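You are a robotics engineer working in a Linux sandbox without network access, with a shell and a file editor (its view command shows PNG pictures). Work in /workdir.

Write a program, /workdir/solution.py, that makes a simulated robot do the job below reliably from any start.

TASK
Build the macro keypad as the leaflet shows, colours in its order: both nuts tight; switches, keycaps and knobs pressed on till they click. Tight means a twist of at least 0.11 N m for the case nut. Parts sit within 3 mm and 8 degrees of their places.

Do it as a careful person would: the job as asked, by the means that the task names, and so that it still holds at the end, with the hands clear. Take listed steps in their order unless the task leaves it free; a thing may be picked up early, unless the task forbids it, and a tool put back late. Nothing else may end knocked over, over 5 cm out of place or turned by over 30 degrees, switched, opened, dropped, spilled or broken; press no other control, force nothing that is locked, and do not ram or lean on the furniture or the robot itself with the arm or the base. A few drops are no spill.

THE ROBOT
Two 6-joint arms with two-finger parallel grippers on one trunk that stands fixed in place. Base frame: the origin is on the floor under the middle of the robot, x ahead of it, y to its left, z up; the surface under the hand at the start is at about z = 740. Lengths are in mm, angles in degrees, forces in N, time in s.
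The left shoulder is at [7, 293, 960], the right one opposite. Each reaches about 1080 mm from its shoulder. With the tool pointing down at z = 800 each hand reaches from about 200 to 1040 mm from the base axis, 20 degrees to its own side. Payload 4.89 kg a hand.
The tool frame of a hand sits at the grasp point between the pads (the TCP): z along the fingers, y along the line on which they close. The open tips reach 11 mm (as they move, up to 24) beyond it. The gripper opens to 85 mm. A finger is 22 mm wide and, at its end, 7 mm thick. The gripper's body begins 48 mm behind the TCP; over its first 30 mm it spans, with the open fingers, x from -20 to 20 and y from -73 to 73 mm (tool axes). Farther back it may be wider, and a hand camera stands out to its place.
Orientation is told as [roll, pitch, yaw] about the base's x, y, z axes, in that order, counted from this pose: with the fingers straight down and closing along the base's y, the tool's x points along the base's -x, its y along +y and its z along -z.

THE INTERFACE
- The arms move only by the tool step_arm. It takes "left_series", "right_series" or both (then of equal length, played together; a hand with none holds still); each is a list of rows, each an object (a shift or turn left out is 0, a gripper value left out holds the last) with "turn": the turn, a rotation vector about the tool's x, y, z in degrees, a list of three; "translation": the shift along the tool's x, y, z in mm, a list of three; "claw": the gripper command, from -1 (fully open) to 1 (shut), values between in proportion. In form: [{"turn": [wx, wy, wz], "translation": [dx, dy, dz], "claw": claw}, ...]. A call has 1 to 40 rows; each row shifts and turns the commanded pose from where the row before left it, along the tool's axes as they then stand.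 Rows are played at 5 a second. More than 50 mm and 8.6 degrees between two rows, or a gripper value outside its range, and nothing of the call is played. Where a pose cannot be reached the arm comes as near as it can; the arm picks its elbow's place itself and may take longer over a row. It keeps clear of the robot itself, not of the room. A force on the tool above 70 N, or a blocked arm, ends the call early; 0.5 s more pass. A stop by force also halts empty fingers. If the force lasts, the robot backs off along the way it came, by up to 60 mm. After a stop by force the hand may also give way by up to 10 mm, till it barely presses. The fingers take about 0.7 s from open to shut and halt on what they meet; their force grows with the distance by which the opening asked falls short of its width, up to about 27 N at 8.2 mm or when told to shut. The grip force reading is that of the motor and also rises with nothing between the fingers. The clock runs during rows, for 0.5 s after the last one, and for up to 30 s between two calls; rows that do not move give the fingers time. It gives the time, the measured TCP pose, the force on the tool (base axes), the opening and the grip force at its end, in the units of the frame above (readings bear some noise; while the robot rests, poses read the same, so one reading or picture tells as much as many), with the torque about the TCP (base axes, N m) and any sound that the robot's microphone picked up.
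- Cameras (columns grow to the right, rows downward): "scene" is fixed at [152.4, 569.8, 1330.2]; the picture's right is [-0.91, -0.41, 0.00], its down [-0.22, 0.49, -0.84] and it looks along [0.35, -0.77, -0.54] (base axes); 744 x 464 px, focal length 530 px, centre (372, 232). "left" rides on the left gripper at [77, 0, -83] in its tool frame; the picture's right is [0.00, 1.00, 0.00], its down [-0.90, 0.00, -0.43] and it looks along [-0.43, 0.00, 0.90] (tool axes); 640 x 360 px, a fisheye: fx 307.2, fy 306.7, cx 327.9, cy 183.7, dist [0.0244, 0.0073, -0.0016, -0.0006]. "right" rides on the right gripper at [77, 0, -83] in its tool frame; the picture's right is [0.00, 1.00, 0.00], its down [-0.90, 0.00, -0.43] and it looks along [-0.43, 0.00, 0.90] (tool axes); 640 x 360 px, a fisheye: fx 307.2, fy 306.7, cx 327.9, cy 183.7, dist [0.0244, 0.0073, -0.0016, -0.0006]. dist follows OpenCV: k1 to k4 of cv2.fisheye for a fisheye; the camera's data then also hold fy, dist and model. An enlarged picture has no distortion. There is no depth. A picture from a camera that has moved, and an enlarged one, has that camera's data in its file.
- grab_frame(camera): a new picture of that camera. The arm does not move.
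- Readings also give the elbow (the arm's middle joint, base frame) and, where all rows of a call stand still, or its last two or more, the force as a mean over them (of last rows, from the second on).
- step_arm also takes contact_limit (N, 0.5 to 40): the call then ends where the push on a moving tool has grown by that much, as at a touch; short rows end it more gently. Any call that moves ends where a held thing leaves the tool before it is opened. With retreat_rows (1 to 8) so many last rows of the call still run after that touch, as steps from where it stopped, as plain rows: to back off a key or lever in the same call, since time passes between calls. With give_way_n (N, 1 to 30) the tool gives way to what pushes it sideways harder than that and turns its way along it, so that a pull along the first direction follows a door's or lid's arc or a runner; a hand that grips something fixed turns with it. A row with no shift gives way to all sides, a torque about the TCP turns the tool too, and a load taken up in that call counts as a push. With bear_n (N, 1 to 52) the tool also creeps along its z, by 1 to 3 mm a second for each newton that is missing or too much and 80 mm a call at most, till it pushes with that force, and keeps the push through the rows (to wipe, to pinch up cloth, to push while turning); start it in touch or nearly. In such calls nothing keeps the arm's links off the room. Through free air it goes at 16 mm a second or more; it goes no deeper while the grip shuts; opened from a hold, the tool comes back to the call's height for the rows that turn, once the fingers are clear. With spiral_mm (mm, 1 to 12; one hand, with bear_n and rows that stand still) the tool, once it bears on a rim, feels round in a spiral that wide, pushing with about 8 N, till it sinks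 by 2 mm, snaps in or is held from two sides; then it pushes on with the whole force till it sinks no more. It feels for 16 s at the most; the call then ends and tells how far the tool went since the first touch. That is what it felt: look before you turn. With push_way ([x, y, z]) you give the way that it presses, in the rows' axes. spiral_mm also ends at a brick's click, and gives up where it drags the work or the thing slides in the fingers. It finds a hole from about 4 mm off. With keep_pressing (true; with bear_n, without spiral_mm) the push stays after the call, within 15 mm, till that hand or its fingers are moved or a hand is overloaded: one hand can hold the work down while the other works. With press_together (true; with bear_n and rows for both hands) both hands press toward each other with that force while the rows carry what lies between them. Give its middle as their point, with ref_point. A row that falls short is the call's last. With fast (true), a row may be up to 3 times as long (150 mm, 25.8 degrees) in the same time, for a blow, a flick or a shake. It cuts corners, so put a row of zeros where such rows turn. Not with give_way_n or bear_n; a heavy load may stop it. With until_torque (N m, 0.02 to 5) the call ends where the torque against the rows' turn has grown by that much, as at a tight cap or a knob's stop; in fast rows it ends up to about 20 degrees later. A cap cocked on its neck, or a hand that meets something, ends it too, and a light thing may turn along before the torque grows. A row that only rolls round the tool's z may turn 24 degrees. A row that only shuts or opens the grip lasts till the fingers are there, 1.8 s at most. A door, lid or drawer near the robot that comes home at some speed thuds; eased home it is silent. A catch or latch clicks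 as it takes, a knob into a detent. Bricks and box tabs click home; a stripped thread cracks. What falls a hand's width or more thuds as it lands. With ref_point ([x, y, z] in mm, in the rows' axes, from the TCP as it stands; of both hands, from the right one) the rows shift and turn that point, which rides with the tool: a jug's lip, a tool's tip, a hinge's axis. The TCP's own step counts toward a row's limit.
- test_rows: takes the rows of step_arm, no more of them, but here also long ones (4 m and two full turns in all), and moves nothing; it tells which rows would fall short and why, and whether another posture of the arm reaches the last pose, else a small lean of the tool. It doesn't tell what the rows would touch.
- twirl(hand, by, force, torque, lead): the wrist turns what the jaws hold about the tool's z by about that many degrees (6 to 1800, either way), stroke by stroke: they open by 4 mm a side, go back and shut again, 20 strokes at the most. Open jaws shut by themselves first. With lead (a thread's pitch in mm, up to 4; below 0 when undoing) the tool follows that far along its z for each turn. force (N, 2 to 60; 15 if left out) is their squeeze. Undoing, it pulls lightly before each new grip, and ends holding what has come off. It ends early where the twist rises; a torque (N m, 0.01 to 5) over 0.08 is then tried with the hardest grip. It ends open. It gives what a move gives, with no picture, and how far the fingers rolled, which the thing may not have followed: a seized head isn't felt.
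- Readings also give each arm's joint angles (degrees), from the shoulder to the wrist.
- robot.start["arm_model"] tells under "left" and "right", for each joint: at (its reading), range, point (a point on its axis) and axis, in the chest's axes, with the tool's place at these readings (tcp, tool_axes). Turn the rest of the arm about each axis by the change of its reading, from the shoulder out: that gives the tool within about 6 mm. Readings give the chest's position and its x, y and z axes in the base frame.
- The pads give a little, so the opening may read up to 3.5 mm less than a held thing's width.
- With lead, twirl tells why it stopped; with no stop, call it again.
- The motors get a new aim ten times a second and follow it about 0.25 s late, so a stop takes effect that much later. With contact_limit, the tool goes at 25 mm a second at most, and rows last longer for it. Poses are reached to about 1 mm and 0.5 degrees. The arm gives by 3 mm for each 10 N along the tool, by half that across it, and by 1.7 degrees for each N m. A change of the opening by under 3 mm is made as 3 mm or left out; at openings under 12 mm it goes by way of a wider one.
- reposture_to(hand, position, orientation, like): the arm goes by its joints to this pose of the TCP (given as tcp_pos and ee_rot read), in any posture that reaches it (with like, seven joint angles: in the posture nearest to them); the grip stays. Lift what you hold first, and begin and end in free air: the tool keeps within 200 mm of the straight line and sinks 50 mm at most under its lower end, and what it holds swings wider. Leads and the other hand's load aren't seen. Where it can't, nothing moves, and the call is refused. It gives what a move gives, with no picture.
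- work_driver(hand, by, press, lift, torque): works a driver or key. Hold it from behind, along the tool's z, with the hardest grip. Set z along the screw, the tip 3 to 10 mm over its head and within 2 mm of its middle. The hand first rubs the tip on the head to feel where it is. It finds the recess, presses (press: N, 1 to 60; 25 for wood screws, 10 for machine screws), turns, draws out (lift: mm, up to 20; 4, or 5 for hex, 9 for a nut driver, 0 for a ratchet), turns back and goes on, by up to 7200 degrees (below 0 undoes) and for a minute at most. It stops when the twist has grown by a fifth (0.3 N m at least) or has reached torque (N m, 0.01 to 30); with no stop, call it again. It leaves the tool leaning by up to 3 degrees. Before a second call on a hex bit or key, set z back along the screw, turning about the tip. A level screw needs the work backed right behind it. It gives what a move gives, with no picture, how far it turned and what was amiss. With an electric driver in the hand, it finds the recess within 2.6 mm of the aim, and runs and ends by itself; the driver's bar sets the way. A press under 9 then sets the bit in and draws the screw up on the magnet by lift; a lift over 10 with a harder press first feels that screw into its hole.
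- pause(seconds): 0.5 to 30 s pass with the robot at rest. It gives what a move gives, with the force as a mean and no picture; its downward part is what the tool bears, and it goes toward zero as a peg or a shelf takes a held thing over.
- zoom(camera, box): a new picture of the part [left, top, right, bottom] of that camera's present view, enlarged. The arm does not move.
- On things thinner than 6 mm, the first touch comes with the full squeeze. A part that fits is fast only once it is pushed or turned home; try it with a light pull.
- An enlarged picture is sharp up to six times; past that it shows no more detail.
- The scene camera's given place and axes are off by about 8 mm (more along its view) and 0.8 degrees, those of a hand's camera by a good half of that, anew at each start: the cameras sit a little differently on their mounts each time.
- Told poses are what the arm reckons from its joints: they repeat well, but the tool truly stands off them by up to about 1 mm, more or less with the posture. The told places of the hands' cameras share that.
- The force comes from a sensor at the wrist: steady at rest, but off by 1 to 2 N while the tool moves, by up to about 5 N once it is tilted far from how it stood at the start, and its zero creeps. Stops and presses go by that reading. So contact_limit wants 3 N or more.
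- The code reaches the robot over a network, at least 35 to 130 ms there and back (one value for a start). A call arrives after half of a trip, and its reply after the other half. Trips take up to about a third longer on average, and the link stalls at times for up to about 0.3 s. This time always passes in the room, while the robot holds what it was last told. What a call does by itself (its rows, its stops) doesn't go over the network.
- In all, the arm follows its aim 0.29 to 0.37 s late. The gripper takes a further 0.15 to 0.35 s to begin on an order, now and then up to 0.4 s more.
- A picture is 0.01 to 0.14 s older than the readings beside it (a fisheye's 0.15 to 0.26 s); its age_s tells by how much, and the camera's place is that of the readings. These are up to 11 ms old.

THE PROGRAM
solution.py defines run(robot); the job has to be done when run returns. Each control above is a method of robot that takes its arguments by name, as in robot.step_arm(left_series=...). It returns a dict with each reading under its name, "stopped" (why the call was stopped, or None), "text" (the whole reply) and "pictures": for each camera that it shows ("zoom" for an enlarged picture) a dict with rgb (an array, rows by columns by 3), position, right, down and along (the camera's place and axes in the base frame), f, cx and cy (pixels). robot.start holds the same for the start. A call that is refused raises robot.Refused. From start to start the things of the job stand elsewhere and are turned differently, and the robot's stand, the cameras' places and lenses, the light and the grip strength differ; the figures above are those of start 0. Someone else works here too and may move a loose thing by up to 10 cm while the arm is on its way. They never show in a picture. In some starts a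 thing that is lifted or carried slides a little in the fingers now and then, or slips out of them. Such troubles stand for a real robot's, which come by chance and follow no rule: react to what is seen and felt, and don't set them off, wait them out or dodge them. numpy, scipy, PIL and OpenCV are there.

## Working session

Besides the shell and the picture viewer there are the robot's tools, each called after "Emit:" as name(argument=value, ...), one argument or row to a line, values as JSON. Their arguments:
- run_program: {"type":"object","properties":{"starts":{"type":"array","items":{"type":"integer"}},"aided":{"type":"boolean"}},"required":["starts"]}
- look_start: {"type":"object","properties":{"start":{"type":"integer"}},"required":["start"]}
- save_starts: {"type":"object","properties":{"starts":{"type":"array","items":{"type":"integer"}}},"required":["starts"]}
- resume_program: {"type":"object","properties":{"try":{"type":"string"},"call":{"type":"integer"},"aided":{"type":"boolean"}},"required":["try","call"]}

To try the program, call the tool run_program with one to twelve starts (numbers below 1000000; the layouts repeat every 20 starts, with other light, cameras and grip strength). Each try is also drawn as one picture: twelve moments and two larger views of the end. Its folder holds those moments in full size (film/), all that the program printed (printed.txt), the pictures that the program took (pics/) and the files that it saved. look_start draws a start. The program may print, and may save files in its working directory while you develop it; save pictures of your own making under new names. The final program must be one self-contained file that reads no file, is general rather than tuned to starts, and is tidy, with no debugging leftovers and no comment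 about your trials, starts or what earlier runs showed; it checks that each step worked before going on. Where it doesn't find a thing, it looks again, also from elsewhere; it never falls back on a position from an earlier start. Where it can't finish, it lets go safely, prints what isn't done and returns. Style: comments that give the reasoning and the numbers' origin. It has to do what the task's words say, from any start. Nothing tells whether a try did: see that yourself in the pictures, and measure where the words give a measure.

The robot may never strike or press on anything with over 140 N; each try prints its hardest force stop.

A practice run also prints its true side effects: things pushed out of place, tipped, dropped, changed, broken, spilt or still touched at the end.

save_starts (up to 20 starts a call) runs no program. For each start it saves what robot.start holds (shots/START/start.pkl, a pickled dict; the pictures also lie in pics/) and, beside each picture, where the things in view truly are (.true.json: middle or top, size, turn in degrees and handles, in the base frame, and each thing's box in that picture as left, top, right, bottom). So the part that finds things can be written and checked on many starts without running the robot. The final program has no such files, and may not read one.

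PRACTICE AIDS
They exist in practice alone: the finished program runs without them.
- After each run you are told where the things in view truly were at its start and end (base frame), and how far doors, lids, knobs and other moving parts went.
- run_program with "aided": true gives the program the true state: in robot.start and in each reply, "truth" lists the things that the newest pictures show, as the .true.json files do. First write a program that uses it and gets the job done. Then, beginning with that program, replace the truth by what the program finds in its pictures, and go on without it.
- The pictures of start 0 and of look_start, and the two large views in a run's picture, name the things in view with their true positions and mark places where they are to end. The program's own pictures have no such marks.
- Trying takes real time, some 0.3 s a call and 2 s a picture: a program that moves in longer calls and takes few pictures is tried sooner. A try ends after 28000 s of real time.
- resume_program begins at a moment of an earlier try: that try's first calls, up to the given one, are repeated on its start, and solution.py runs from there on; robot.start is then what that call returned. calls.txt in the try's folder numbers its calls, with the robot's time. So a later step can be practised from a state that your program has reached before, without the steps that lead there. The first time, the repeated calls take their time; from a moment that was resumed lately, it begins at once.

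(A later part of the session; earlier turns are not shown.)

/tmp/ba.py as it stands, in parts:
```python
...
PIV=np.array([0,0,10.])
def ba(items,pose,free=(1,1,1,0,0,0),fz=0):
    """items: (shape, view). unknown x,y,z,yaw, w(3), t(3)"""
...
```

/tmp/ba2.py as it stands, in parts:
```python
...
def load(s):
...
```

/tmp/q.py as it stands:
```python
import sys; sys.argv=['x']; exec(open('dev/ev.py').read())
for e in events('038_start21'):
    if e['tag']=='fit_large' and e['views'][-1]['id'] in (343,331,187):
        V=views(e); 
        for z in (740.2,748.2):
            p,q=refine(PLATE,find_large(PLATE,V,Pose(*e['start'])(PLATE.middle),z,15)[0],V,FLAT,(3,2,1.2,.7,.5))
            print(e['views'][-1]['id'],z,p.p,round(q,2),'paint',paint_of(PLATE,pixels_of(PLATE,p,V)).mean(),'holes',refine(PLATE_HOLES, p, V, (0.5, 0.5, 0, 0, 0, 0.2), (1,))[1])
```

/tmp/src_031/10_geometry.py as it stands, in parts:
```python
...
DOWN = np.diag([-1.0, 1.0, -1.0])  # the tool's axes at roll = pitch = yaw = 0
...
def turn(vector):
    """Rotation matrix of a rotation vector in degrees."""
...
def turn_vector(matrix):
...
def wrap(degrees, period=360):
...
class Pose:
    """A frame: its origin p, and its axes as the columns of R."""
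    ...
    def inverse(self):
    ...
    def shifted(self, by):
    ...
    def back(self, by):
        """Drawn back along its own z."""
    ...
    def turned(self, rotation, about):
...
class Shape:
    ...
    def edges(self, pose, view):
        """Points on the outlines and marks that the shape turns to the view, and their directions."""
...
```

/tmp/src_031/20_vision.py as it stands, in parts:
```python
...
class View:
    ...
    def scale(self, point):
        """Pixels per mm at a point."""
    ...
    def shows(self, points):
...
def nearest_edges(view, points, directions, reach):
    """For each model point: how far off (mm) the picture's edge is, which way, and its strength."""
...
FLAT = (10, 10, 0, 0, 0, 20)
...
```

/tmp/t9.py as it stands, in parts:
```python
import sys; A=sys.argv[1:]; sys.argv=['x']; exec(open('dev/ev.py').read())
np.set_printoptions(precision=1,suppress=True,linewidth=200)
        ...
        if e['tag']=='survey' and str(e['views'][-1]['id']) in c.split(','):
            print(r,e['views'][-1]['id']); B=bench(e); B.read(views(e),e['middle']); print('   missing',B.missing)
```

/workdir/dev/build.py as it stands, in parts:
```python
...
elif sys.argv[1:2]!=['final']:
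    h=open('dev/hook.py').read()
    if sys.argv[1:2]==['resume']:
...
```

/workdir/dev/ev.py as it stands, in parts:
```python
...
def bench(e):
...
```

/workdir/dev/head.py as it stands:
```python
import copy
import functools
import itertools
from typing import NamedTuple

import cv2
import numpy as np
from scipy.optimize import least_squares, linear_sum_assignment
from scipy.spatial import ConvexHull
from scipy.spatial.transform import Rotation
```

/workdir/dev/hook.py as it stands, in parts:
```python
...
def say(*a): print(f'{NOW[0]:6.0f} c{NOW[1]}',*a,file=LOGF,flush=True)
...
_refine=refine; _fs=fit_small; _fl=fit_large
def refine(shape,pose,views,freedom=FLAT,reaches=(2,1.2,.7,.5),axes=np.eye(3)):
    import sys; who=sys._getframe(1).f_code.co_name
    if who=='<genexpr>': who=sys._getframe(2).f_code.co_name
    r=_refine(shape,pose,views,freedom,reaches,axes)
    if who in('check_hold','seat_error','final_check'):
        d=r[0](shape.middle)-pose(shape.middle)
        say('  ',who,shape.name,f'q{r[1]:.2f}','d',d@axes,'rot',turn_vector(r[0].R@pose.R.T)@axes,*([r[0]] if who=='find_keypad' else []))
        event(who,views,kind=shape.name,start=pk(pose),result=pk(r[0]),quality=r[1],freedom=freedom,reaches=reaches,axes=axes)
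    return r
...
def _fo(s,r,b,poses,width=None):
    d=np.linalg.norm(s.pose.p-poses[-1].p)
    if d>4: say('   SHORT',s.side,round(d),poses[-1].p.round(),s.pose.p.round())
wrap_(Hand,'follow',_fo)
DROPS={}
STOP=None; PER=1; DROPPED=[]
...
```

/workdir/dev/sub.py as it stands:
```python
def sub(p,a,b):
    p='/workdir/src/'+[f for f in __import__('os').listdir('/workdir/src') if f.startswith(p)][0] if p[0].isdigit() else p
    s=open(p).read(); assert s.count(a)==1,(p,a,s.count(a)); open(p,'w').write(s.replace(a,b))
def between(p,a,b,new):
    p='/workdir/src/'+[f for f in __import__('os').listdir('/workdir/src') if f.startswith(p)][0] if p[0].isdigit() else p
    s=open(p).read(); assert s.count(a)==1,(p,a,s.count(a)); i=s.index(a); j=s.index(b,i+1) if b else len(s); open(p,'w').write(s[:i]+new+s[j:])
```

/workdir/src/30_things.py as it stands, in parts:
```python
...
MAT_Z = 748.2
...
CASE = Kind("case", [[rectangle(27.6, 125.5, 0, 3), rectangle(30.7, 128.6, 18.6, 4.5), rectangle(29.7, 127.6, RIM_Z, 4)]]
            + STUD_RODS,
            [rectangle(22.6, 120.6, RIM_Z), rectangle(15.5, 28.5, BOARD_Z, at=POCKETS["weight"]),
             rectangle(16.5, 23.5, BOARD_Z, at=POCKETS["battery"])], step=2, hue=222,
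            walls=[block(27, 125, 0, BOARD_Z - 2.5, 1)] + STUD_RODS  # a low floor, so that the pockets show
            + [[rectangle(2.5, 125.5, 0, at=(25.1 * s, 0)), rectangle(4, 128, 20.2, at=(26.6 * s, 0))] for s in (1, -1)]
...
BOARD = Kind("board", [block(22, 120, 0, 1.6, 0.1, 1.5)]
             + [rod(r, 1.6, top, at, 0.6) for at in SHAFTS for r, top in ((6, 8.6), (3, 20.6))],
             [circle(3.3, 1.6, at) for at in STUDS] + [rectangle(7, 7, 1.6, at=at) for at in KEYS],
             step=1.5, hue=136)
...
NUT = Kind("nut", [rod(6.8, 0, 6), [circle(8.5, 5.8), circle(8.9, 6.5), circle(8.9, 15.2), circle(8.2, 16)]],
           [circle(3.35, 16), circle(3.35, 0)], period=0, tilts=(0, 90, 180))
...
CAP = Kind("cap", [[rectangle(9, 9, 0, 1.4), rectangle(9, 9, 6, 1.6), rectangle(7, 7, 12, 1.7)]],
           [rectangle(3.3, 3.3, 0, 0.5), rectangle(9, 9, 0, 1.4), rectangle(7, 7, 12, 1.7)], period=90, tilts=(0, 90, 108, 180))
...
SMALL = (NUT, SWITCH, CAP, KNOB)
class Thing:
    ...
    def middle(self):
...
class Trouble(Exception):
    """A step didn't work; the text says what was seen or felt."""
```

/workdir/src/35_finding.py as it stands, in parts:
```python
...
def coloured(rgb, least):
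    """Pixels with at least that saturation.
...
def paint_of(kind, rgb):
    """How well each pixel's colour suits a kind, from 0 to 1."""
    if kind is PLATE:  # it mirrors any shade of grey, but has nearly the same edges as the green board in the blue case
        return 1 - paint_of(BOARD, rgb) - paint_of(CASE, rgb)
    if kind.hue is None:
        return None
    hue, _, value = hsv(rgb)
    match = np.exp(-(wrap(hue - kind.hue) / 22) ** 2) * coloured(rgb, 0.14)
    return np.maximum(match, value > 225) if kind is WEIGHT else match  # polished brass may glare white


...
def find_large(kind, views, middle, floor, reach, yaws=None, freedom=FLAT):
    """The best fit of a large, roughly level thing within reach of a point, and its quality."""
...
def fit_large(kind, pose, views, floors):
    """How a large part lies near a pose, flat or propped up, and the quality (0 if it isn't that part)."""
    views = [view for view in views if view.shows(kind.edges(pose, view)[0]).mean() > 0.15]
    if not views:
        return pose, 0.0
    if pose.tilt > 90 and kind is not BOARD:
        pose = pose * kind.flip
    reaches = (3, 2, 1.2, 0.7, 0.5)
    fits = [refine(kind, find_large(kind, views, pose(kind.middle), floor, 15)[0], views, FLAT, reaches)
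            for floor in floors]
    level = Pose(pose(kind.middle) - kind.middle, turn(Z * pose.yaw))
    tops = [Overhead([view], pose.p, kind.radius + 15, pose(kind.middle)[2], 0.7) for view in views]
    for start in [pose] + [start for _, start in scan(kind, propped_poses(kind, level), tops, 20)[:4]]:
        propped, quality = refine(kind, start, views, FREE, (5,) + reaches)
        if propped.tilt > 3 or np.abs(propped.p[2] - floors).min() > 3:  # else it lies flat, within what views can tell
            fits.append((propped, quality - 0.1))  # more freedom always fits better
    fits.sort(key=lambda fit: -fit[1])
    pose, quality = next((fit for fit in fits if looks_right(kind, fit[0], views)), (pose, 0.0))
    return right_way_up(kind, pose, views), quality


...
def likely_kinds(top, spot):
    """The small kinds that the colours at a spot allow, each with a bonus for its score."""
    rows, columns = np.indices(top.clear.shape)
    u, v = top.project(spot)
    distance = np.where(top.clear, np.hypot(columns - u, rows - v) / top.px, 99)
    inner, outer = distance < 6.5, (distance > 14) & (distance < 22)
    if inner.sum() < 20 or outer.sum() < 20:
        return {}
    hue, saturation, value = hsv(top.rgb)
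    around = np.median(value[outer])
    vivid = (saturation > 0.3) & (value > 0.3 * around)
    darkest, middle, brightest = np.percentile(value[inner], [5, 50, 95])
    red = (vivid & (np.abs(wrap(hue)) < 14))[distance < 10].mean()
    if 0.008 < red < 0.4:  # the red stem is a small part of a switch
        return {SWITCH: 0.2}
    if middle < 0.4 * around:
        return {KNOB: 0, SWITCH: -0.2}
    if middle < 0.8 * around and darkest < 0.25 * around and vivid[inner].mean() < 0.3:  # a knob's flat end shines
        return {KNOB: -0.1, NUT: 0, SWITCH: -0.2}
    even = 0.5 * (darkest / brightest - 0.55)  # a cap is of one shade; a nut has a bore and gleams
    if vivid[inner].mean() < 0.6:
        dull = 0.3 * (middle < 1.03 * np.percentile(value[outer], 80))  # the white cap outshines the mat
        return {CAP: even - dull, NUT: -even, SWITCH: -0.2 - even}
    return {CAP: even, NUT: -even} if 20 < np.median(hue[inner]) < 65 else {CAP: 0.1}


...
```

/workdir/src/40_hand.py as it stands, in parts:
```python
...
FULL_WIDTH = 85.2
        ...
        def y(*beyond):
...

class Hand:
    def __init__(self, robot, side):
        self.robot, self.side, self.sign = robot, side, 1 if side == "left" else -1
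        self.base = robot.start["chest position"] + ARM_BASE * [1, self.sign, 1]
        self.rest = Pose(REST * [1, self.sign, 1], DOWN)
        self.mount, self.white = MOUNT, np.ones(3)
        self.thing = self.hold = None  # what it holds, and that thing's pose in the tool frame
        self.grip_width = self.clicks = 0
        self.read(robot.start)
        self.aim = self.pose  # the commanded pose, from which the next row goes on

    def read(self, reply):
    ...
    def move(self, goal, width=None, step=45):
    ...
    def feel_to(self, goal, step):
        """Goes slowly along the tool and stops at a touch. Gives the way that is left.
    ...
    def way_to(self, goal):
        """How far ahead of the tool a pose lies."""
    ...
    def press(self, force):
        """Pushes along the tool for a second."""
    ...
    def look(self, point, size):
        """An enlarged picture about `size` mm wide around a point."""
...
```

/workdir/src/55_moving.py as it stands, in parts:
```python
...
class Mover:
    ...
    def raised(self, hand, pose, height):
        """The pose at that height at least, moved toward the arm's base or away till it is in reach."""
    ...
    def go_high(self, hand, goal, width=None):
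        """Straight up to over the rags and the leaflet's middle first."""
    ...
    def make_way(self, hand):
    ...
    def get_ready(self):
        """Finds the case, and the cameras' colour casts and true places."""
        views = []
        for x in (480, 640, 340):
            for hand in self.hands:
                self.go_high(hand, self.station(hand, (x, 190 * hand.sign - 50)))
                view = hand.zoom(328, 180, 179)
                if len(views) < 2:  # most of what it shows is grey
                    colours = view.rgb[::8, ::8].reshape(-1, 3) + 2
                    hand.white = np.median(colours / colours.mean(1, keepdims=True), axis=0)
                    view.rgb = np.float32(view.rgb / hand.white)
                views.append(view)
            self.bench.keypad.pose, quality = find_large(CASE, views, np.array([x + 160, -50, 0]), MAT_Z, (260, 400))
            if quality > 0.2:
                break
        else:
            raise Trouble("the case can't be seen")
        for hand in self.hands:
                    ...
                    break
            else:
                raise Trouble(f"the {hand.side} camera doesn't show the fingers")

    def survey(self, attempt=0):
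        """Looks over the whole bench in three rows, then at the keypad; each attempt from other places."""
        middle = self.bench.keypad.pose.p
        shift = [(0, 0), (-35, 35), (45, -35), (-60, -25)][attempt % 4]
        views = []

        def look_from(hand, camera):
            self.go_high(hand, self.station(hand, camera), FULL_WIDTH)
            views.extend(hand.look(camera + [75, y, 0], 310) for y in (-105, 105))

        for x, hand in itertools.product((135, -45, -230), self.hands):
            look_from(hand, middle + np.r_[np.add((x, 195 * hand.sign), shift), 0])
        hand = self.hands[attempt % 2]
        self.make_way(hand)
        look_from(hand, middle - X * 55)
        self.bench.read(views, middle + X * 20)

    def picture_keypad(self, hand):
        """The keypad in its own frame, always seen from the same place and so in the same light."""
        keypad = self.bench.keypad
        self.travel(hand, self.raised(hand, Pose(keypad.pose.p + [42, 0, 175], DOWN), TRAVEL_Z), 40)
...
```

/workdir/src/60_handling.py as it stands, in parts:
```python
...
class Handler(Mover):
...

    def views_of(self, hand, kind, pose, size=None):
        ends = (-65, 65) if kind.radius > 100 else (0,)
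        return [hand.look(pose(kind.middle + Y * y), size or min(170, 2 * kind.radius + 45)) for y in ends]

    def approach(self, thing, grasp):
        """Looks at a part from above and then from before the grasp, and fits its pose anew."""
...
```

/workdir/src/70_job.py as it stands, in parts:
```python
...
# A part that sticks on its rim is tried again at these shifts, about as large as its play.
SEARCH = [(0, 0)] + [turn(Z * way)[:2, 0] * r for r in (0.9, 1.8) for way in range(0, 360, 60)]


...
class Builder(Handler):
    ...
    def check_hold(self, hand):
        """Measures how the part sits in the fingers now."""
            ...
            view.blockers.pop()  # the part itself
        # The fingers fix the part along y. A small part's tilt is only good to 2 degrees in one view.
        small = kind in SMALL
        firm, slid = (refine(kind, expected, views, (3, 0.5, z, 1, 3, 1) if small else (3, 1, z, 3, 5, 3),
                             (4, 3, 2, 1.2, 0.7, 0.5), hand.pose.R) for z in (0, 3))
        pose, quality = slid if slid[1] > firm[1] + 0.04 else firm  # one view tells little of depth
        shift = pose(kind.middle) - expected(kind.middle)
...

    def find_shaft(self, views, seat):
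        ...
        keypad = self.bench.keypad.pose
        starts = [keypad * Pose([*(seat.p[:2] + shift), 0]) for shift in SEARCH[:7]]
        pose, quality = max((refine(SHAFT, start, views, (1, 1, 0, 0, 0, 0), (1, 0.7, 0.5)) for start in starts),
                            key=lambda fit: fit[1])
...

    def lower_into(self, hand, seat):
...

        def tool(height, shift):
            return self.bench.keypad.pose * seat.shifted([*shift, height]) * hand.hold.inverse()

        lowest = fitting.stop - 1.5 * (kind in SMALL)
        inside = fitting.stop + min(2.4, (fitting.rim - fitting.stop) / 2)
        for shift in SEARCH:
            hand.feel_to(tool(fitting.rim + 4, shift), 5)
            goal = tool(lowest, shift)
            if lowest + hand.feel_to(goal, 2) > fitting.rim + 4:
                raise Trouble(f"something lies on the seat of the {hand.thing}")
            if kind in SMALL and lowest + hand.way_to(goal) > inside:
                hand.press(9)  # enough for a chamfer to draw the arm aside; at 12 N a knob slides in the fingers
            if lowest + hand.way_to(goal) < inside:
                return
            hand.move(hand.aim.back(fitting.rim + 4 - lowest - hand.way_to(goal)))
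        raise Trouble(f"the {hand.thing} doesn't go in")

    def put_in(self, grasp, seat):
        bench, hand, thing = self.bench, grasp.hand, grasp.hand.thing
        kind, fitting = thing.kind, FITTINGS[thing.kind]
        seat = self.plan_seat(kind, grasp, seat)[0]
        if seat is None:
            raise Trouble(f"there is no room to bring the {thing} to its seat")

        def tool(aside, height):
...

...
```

```bash
cd /workdir; export OMP_NUM_THREADS=1 OPENBLAS_NUM_THREADS=1; cat > /tmp/ba4.py <<'E'
__name__='x'
exec(open('/tmp/ba2.py').read())
T={}
for s in (21,31,36,25):
    V,c=load(s)
    for side in ('left','right'):
        W=[v for v in V if v.d['side']==side]
        p0=refine(CASE,Pose({21:(558.2,3.7,748.2),31:(708.2,3,748.2),36:(708.5,-146.8,748.2),25:(608.2,53.4,748.2)}[s]),W[:8],FLAT,(2,1.2))[0]
        H=lambda *h:[(CASE,v) for v in W if v.d['h'] in h]
        C={'none':np.zeros(6),'180fix':ba(H(180),p0,free=(.15,1,.15,0,0,0))[1],'180free':ba(H(180),p0,free=(.15,1,.15,0,0,0),fz=3)[1],
           '102fix':ba(H(102),p0,free=(.15,1,.15,0,0,0))[1],'102free':ba(H(102),p0,free=(.15,1,.15,0,0,0),fz=3)[1],'all':ba(H(72,102,180),p0)[1],'allfree':ba(H(72,102,180),p0,fz=3)[1]}
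        out=[]
        for k,w in C.items():
            corr=Pose().turned(turn(w[:3]),PIV); P=[]
            for v in W: v.camera=v.tool*corr*v.m0
            for yaw in (0,90,180,270):
                U=[v for v in W if v.d['h']==72 and v.d['yaw']==yaw]
                if U: r=refine(CASE,p0,U,FLAT,(1.5,1,.7,.5))[0]; P.append([*r.p[:2],r.yaw*1.9])
            P=np.array(P); e=np.sqrt(((P-P.mean(0))**2).mean(0)); T.setdefault(k,[]).append([np.hypot(*e[:2]),e[2]]); out.append(f'{k} {np.hypot(*e[:2]):.2f}/{e[2]:.2f}')
        print(s,side[0],*out,flush=True)
for k,v in T.items(): print(k,np.mean(v,0),np.max(v,0))
E
python /tmp/ba4.py
```

```text
21 l none 0.60/0.09 180fix 0.28/0.10 180free 0.28/0.11 102fix 0.20/0.10 102free 0.23/0.10 all 0.27/0.11 allfree 0.28/0.10
21 r none 0.35/0.11 180fix 0.31/0.11 180free 0.28/0.11 102fix 0.33/0.07 102free 0.32/0.07 all 0.30/0.12 allfree 0.30/0.12
31 l none 0.50/0.09 180fix 0.35/0.09 180free 0.45/0.08 102fix 0.57/0.09 102free 0.58/0.10 all 0.34/0.13 allfree 0.48/0.08
31 r none 0.32/0.11 180fix 0.16/0.09 180free 0.23/0.10 102fix 0.16/0.09 102free 0.23/0.10 all 0.10/0.09 allfree 0.22/0.11
36 l none 0.47/0.07 180fix 0.57/0.06 180free 0.70/0.04 102fix 0.64/0.13 102free 0.80/0.11 all 0.40/0.07 allfree 0.72/0.04
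36 r none 0.26/0.01 180fix 0.12/0.01 180free 0.25/0.01 102fix 0.12/0.03 102free 0.21/0.03 all 0.12/0.03 allfree 0.19/0.02
25 l none 0.40/0.14 180fix 0.21/0.14 180free 0.19/0.14 102fix 0.15/0.14 102free 0.16/0.13 all 0.19/0.14 allfree 0.17/0.14
25 r none 0.36/0.04 180fix 0.13/0.06 180free 0.22/0.06 102fix 0.29/0.06 102free 0.33/0.05 all 0.14/0.06 allfree 0.19/0.06
none [0.41 0.08] [0.6  0.14]
180fix [0.27 0.08] [0.57 0.14]
180free [0.32 0.08] [0.7  0.14]
102fix [0.31 0.09] [0.64 0.14]
102free [0.36 0.09] [0.8  0.13]
all [0.23 0.09] [0.4  0.14]
allfree [0.32 0.08] [0.72 0.14]
```

```bash
cd /workdir; python - <<'E'
import glob,re
import numpy as np
R=[]
for f in sorted(glob.glob('runs/03[058]_start*/log.txt')):
    L=open(f).read().split('\n')
    K=[(i,float(re.search(r' y(\S+)',l)[1])) for i,l in enumerate(L) if 'keypad q' in l]
    ip=[i for i,l in enumerate(L) if 'check_hold plate' in l]
    if not ip: continue
    j=max(k for k,x in enumerate(K) if x[0]<ip[0])
    rot=np.array(re.search(r'rot \[(.*?)\]',L[ip[0]])[1].split(),float)
    R.append([*rot,K[j][1]-np.mean([k[1] for k in K[max(0,j-4):j]])])
R=np.array(R); print(R.round(2).T); print(R.std(0),np.corrcoef(R[:,2],R[:,3])[0,1])
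E
```

```text
[[ 0.14 -0.24  0.27 -0.26  0.08 -0.74  0.15  0.43  0.19 -0.31  0.29  1.19
  -1.04 -0.15 -0.08 -0.43 -0.66 -0.21 -0.55  0.16 -0.71]
 [-0.35 -0.76  0.5   0.1   0.03  0.24 -0.78 -0.53  0.1  -0.24 -0.46 -0.43
  -0.29 -0.41 -0.08 -0.44 -0.18  0.21 -0.3  -0.94 -0.47]
 [ 0.24 -0.16 -0.08 -0.02 -0.04 -0.17 -0.23 -0.01  0.01 -0.05 -0.31 -0.15
  -0.09  0.04 -0.22  0.32 -0.02 -0.21  0.19 -0.04  0.27]
 [-0.15 -0.02  0.15  0.08 -0.   -0.08 -0.15 -0.08 -0.18  0.   -0.02  0.35
  -0.1   0.    0.    0.18  0.1   0.05 -0.05  0.32 -0.18]]
[0.484322   0.35624904 0.16689372 0.14279761] -0.10675625648054517
```

```bash
cd /workdir; cat > /tmp/e.py <<'E'
exec(open('dev/sub.py').read())
between('20','def refine(shape',None,'''def edge_step(shape, pose, views, reach, effects, freedom, moved):
    """The step in some unknowns that lays a shape's edges on the pictures', and the share then met.

    effects(view, points, pull) gives how far each unknown moves each point across its edge, from
    how far shifts along x, y and z do. The unknowns have already `moved`, against their `freedom`.
    """
    rows, step = [], np.zeros(len(moved))
    for view in views:
        points, directions = shape.edges(pose, view)
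        seen = view.shows(points)
        if seen.sum() < 8:
            continue
        points = points[seen]
        offset, normal, strength = nearest_edges(view, points, directions[seen], reach)
        q, px = (points - view.camera.p) @ view.camera.R, view.scale(points.mean(0))
        pull = np.c_[normal, -(normal * q[:, :2]).sum(1) / q[:, 2]] @ view.camera.R.T * view.f / q[:, 2:] / px
        slack = np.full(len(points), max(0.25, 0.8 / px))
        rows.append(np.c_[effects(view, points, pull), offset, strength / (strength + 0.5), slack])
    if not rows:
        return step, 0.0
    rows = np.vstack(rows)
    J, (offset, trust, slack) = rows[:, :-3], rows[:, -3:].T
    prior = np.diag(1 / np.add(freedom, 1e-4) ** 2)
    for _ in range(5):
        # Neighbouring points err alike, so together they count as no more than 20.
        weight = trust / (1 + ((offset - J @ step) / (reach / 3)) ** 2) / slack ** 2 * min(1, 20 / len(rows))
        step = np.linalg.solve(J.T @ (weight[:, None] * J) + prior, J.T @ (weight * offset) - prior @ moved)
    return step, float(np.mean(trust * np.exp(-0.5 * ((offset - J @ step) / slack) ** 2)))


def refine(shape, pose, views, freedom=FLAT, reaches=(2, 1.2, 0.7, 0.5), axes=np.eye(3)):
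    """Fits a pose to the views. Gives it with the share of the shape's edges that were met."""
    def effects(view, points, pull):
        return np.c_[pull @ axes, np.radians(np.cross(points - pose(shape.middle), pull) @ axes)]

    moved, quality = np.zeros(6), 0.0
    for reach in reaches:
        step, quality = edge_step(shape, pose, views, reach, effects, freedom, moved)
        moved += step
        pose = pose.turned(turn(axes @ step[3:]), pose(shape.middle)).shifted(axes @ step[:3])
    return pose, quality
''')
sub('40','''

class Hand:''','''

def fit_swivel(mount, shape, pose, views):
    """The mount turned about the TCP till views from all sides agree on a level shape, and the quality.

    This is the one way in which the fingers alone leave it loose, by about half a degree.
    """
    def effects(view, points, pull):
        yaw, swivel = np.cross(points - pose.p, pull)[:, 2], np.cross(pull, points - tools[view].p) @ tools[view].R
        return np.c_[pull[:, :2], np.radians(yaw), np.radians(swivel)]

    tools = {view: view.camera * mount.inverse() for view in views}
    moved = np.zeros(6)
    for reach in (3, 2, 1.5, 1, 0.7, 0.5, 0.5):
        step, quality = edge_step(shape, pose, views, reach, effects, (10, 10, 10, 0.4, 0.8, 0.4), moved)
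        moved += step
        pose = pose.turned(turn(Z * step[2]), pose.p).shifted([*step[:2], 0])
        mount = Pose(R=turn(step[3:])) * mount
        for view in views:
            view.camera = tools[view] * mount
    return mount, quality


class Hand:''')
sub('55','''                raise Trouble(f"the {hand.side} camera doesn't show the fingers")
''','''                raise Trouble(f"the {hand.side} camera doesn't show the fingers")
        for hand in self.hands:
            self.true_up(hand)

    def true_up(self, hand):
        """Looks at the case from all sides, which shows the rest of the camera's error."""
        case, views = self.bench.keypad, []
        stands = [self.raised(hand, Pose(case.pose.p, turn(Z * yaw) @ DOWN) * Pose((-45, y, 0)), 930)
                  for yaw, y in ((0, 70), (0, -70), (90, 0), (180, 0), (270, 0))]
        self.make_way(hand)
        for stand in sorted(filter(hand.reaches, stands), key=hand.roll):
            self.go_high(hand, stand, FULL_WIDTH)
            views += self.views_of(hand, CASE, case.pose)
        pose = find_large(CASE, views, case.pose.p, MAT_Z, 30)[0]
        mount, quality = fit_swivel(hand.mount, CASE, pose, views)
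        if quality > 0.4:  # else the fingers' word stands, which is good enough with more feeling around
            hand.mount = mount

    def views_of(self, hand, kind, pose, size=None):
        ends = (-65, 65) if kind.radius > 100 else (0,)
        return [hand.look(pose(kind.middle + Y * y), size or min(170, 2 * kind.radius + 45)) for y in ends]
''')
sub('60','''    def views_of(self, hand, kind, pose, size=None):
        ends = (-65, 65) if kind.radius > 100 else (0,)
        return [hand.look(pose(kind.middle + Y * y), size or min(170, 2 * kind.radius + 45)) for y in ends]

''','')
sub('70','''        # The fingers fix the part along y. A small part's tilt is only good to 2 degrees in one view.
        small = kind in SMALL
        firm, slid = (refine(kind, expected, views, (3, 0.5, z, 1, 3, 1) if small else (3, 1, z, 3, 5, 3),
                             (4, 3, 2, 1.2, 0.7, 0.5), hand.pose.R) for z in (0, 3))
''','''        # The fingers fix the part along y, and square up one with wide flat sides better than a
        # picture could. A small part's tilt is only good to 2 degrees in one view.
        small = kind in SMALL
        turns = (1, 3, 1) if small else (3, 5, 3) if kind is BOARD else (0, 5, 0)
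        firm, slid = (refine(kind, expected, views, (3, 0.5 if small else 1, z, *turns), (4, 3, 2, 1.2, 0.7, 0.5),
                             hand.pose.R) for z in (0, 3))
''')
sub('70','''SEARCH = [(0, 0)] + [turn(Z * way)[:2, 0] * r for r in (0.9, 1.8) for way in range(0, 360, 60)]
''','''NEAR, FAR = ([Pose(turn(Z * way) @ X * r) for way in range(0, 360, 60)] for r in (0.9, 1.8))
SKEWS = [Pose(R=turn(Z * yaw)) for yaw in (0.45, -0.45)]  # as much at the studs, for board and plate
''')
sub('70','''        starts = [keypad * Pose([*(seat.p[:2] + shift), 0]) for shift in SEARCH[:7]]
''','''        starts = [keypad * Pose(seat.p * [1, 1, 0]) * shift for shift in [Pose()] + NEAR]
''')
between('70','        def tool(height, shift):','    def put_in','''        def tool(height, shift):
            return self.bench.keypad.pose * seat.shifted(Z * height) * shift * hand.hold.inverse()

        long = kind.radius > 100
        lowest = fitting.stop - 1.5 * (kind in SMALL)
        inside = fitting.stop + min(2.4, (fitting.rim - fitting.stop) / 2)
        for shift in [Pose()] + NEAR + SKEWS * long + FAR:
            hand.feel_to(tool(fitting.rim + 4, shift), 5)
            goal = tool(lowest, shift)
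            if lowest + hand.feel_to(goal, 2) > fitting.rim + 4:
                raise Trouble(f"something lies on the seat of the {hand.thing}")
            if kind in SMALL and lowest + hand.way_to(goal) > inside:
                hand.press(9)  # enough for a chamfer to draw the arm aside; at 12 N a knob slides in the fingers
            height = lowest + hand.way_to(goal)
            if height < inside:
                return
            if long and height < fitting.rim - 3:  # caught on one stud only, it tips in the fingers
                hand.move(hand.aim.back(fitting.rim + 25 - height), step=10)
                self.check_hold(hand)
            else:
                hand.move(hand.aim.back(fitting.rim + 4 - height))
        raise Trouble(f"the {hand.thing} doesn't go in")

''')
sub('35','''        if propped.tilt > 3 or np.abs(propped.p[2] - floors).min() > 3:  # else it lies flat, within what views can tell
            fits.append((propped, quality - 0.1))  # more freedom always fits better
''','''        flat = propped.tilt < 3 and np.abs(propped.p[2] - floors).min() < 3  # within what views can tell
        sunk = propped(kind.middle)[2] < min(floors) + kind.middle[2] - 1.5
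        if not (flat or sunk):
            fits.append((propped, quality - 0.1))  # more freedom always fits better
''')
sub('35','''        return 1 - paint_of(BOARD, rgb) - paint_of(CASE, rgb)
''','''        return 1 - paint_of(BOARD, rgb) - paint_of(CASE, rgb) * coloured(rgb, 0.24)
''')
sub('35','''    return {CAP: even, NUT: -even} if 20 < np.median(hue[inner]) < 65 else {CAP: 0.1}
''','''    tint = np.median(hue[inner])
    spread = 0.6 * (coloured(top.rgb, 0.3) & (np.abs(wrap(hue - tint)) < 15))[outer].mean()  # as on a rag or the board
    return {CAP: even - spread, NUT: -even - spread} if 20 < tint < 65 else {CAP: 0.1 - spread}
''')
s=open('dev/hook.py').read()
s=s.replace("DROPS={}","""_sw=fit_swivel
def fit_swivel(mount,shape,pose,views):
    r=_sw(mount,shape,pose,views); say('swivel',len(views),turn_vector(r[0].R@mount.R.T),f'q{r[1]:.2f}',pose); return r
DROPS={}""",1).replace("if d>4: say('   SHORT'","if d>12: say('   SHORT'")
open('dev/hook.py','w').write(s)
E
python /tmp/e.py; python dev/build.py; export OMP_NUM_THREADS=1 OPENBLAS_NUM_THREADS=1; cat > /tmp/q2.py <<'E'
__name__='x'
exec(open('/tmp/ba2.py').read())
for s in (21,25,31):
    V,c=load(s)
    for side in ('left','right'):
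        W=[v for v in V if v.d['side']==side and v.d['h']==180]; t=time.time()
        p=find_large(CASE,W,c.p,MAT_Z,30)[0]; m,q=fit_swivel(W[0].m0,CASE,p,W); print(s,side,p.p,round(p.yaw,1),turn_vector(m.R@W[0].m0.R.T),round(q,2),round(time.time()-t,1))
E
python /tmp/q2.py; python /tmp/q.py
cat >> /tmp/t9.py <<'E'
E
python - <<'E'
s=open('/tmp/t9.py').read()
s=s.replace("B.read(views(e),e['middle'])","""V=views(e)
            W={'038_21':dict(left=(-.03,-.26,.01),right=(-.07,.54,-.1)),'038_25':dict(left=(-.03,-.28,.08),right=(.01,.35,.02))}.get(r) if os.environ.get('FIX') else None
            if W:
                for v,m in zip(V,e['views']): v.camera=v.tool*Pose(R=turn(W[m['side']]))*v.tool.inverse()*v.camera
            B.read(V,e['middle'])""").replace("import sys;","import sys,os;")
open('/tmp/t9.py','w').write(s)
E
FIX=1 python /tmp/t9.py 038_21:298,36 038_25:36,368
```

```text
2259 lines
21 left [558.3    3.78 748.2 ] 0.1 [-0.02 -0.23  0.01] 0.65 1.2
21 right [558.06   3.31 748.2 ] -0.2 [-0.05  0.51  0.03] 0.66 1.2
25 left [608.24  53.58 748.2 ] -0.0 [-0.04 -0.23  0.03] 0.64 1.1
25 right [607.92  53.03 748.2 ] -0.1 [ 0.01  0.33 -0.01] 0.58 1.1
31 left [708.01   3.01 748.2 ] -0.1 [0.03 0.14 0.  ] 0.58 1.2
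31 right [707.75   3.15 748.2 ] 0.1 [-0.    0.24  0.02] 0.58 1.3
187 740.2 [696.29  73.25 740.2 ] 0.36 paint 0.999049 holes 0.507109364905568
187 748.2 [696.24  73.12 748.2 ] 0.55 paint 0.9991147 holes 0.6765523816888559
331 740.2 [419.41  33.24 740.2 ] 0.49 paint 0.9949602 holes 0.683268447921406
331 748.2 [420.23  26.8  748.2 ] 0.3 paint 0.9952072 holes 0.3179612218775419
343 740.2 [420.02  49.96 740.2 ] 0.53 paint 0.99723923 holes 0.7843429972871186
343 748.2 [417.95  51.17 748.2 ] 0.38 paint 0.99738574 holes 0.28520482303772593
038_21 36
     blue cap 1.2 [ 459.3 -186.   746.2] 180 [('blue cap', np.float64(1.2))]
     green cap 0.94 [ 463.3 -133.   746.2] 180 [('green cap', np.float64(0.94))]
     white cap 0.74 [ 476.3 -308.1  756.8] 108 []
     white cap 0.95 [485.2 324.2 756.8] 108 []
     nut 0.72 [ 692.  -483.4  749.1] 90 []
   missing []
038_21 298
     nut 0.76 [559.1 -39.7 761.4] 180 []
     nut 0.77 [559.2 -71.2 761.4] 180 []
     blue cap 1.01 [ 458.8 -184.8  746.2] 0 [('blue cap', np.float64(1.01))]
     green cap 1.01 [ 463.3 -132.4  746.2] 180 [('green cap', np.float64(1.01))]
     switch 0.71 [663.7  69.3 756.4] 80 []
     white cap 0.95 [474.2 316.9 757.2] 90 []
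     white cap 0.73 [ 484.9 -316.8  756.8] 108 []
     yellow cap 0.87 [ 792.5 -354.1  746.2] 180 []
   missing []
038_25 36
     switch 1.28 [500.3 148.6 748.4] 80 [('switch', np.float64(1.28))]
     white cap 0.81 [ 533.5 -267.3  756.8] 108 []
   missing []
038_25 368
     white cap 0.77 [597.8 -58.2 772.2] 0 []
     white cap 0.87 [591.8 158.4 775.2] 90 []
     white cap 0.75 [800.1 365.  756.8] 108 []
     switch 1.18 [499.7 148.2 748.4] 80 [('switch', np.float64(1.18))]
   missing []
```

```bash
cd /workdir && ls && wc -l src/*.py solution.py && cat dev/build.py
```

```text
data
dev
pics
runs
shots
solution.py
src
start0
   191 src/10_geometry.py
   209 src/20_vision.py
   102 src/30_things.py
   286 src/35_finding.py
   314 src/40_hand.py
   210 src/50_bench.py
   151 src/55_moving.py
   338 src/60_handling.py
   299 src/70_job.py
  2258 solution.py
  4358 total
"""build.py [final | resume RUN CALL]"""
import glob,sys,pickle,base64,os
os.chdir('/workdir')
s=(open('dev/doc.py').read() if os.path.exists('dev/doc.py') else '')+open('dev/head.py').read()+'\n\n'+'\n\n\n'.join(open(f).read().strip() for f in sorted(glob.glob('src/[1-9]*.py')))+'\n'
if sys.argv[1:2]==['exp']: s+=open(sys.argv[2]).read()
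elif sys.argv[1:2]!=['final']:
    h=open('dev/hook.py').read()
    if sys.argv[1:2]==['resume']:
        def pl(x): return x.tolist() if hasattr(x,'tolist') else {k:pl(v) for k,v in x.items()} if isinstance(x,dict) else [pl(v) for v in x] if isinstance(x,(list,tuple)) else x
        D={}
        for run,c in zip(sys.argv[2::2],map(int,sys.argv[3::2])):
            t=[float(l.split()[0]) for l in open(f'runs/{run}/log.txt') if f' c{c} TAKE' in l][0]
            D[t]=(c,pl(pickle.load(open(f'runs/{run}/state{c:04d}.pkl','rb'))))
        h=h.replace('RESUME=None',f'RESUME={base64.b64encode(pickle.dumps(D))!r}')
    s+=h+os.environ.get('X','')+'\n'
open('solution.py','w').write(s); compile(s,'solution.py','exec'); print(len(s.split('\n')),'lines')
```

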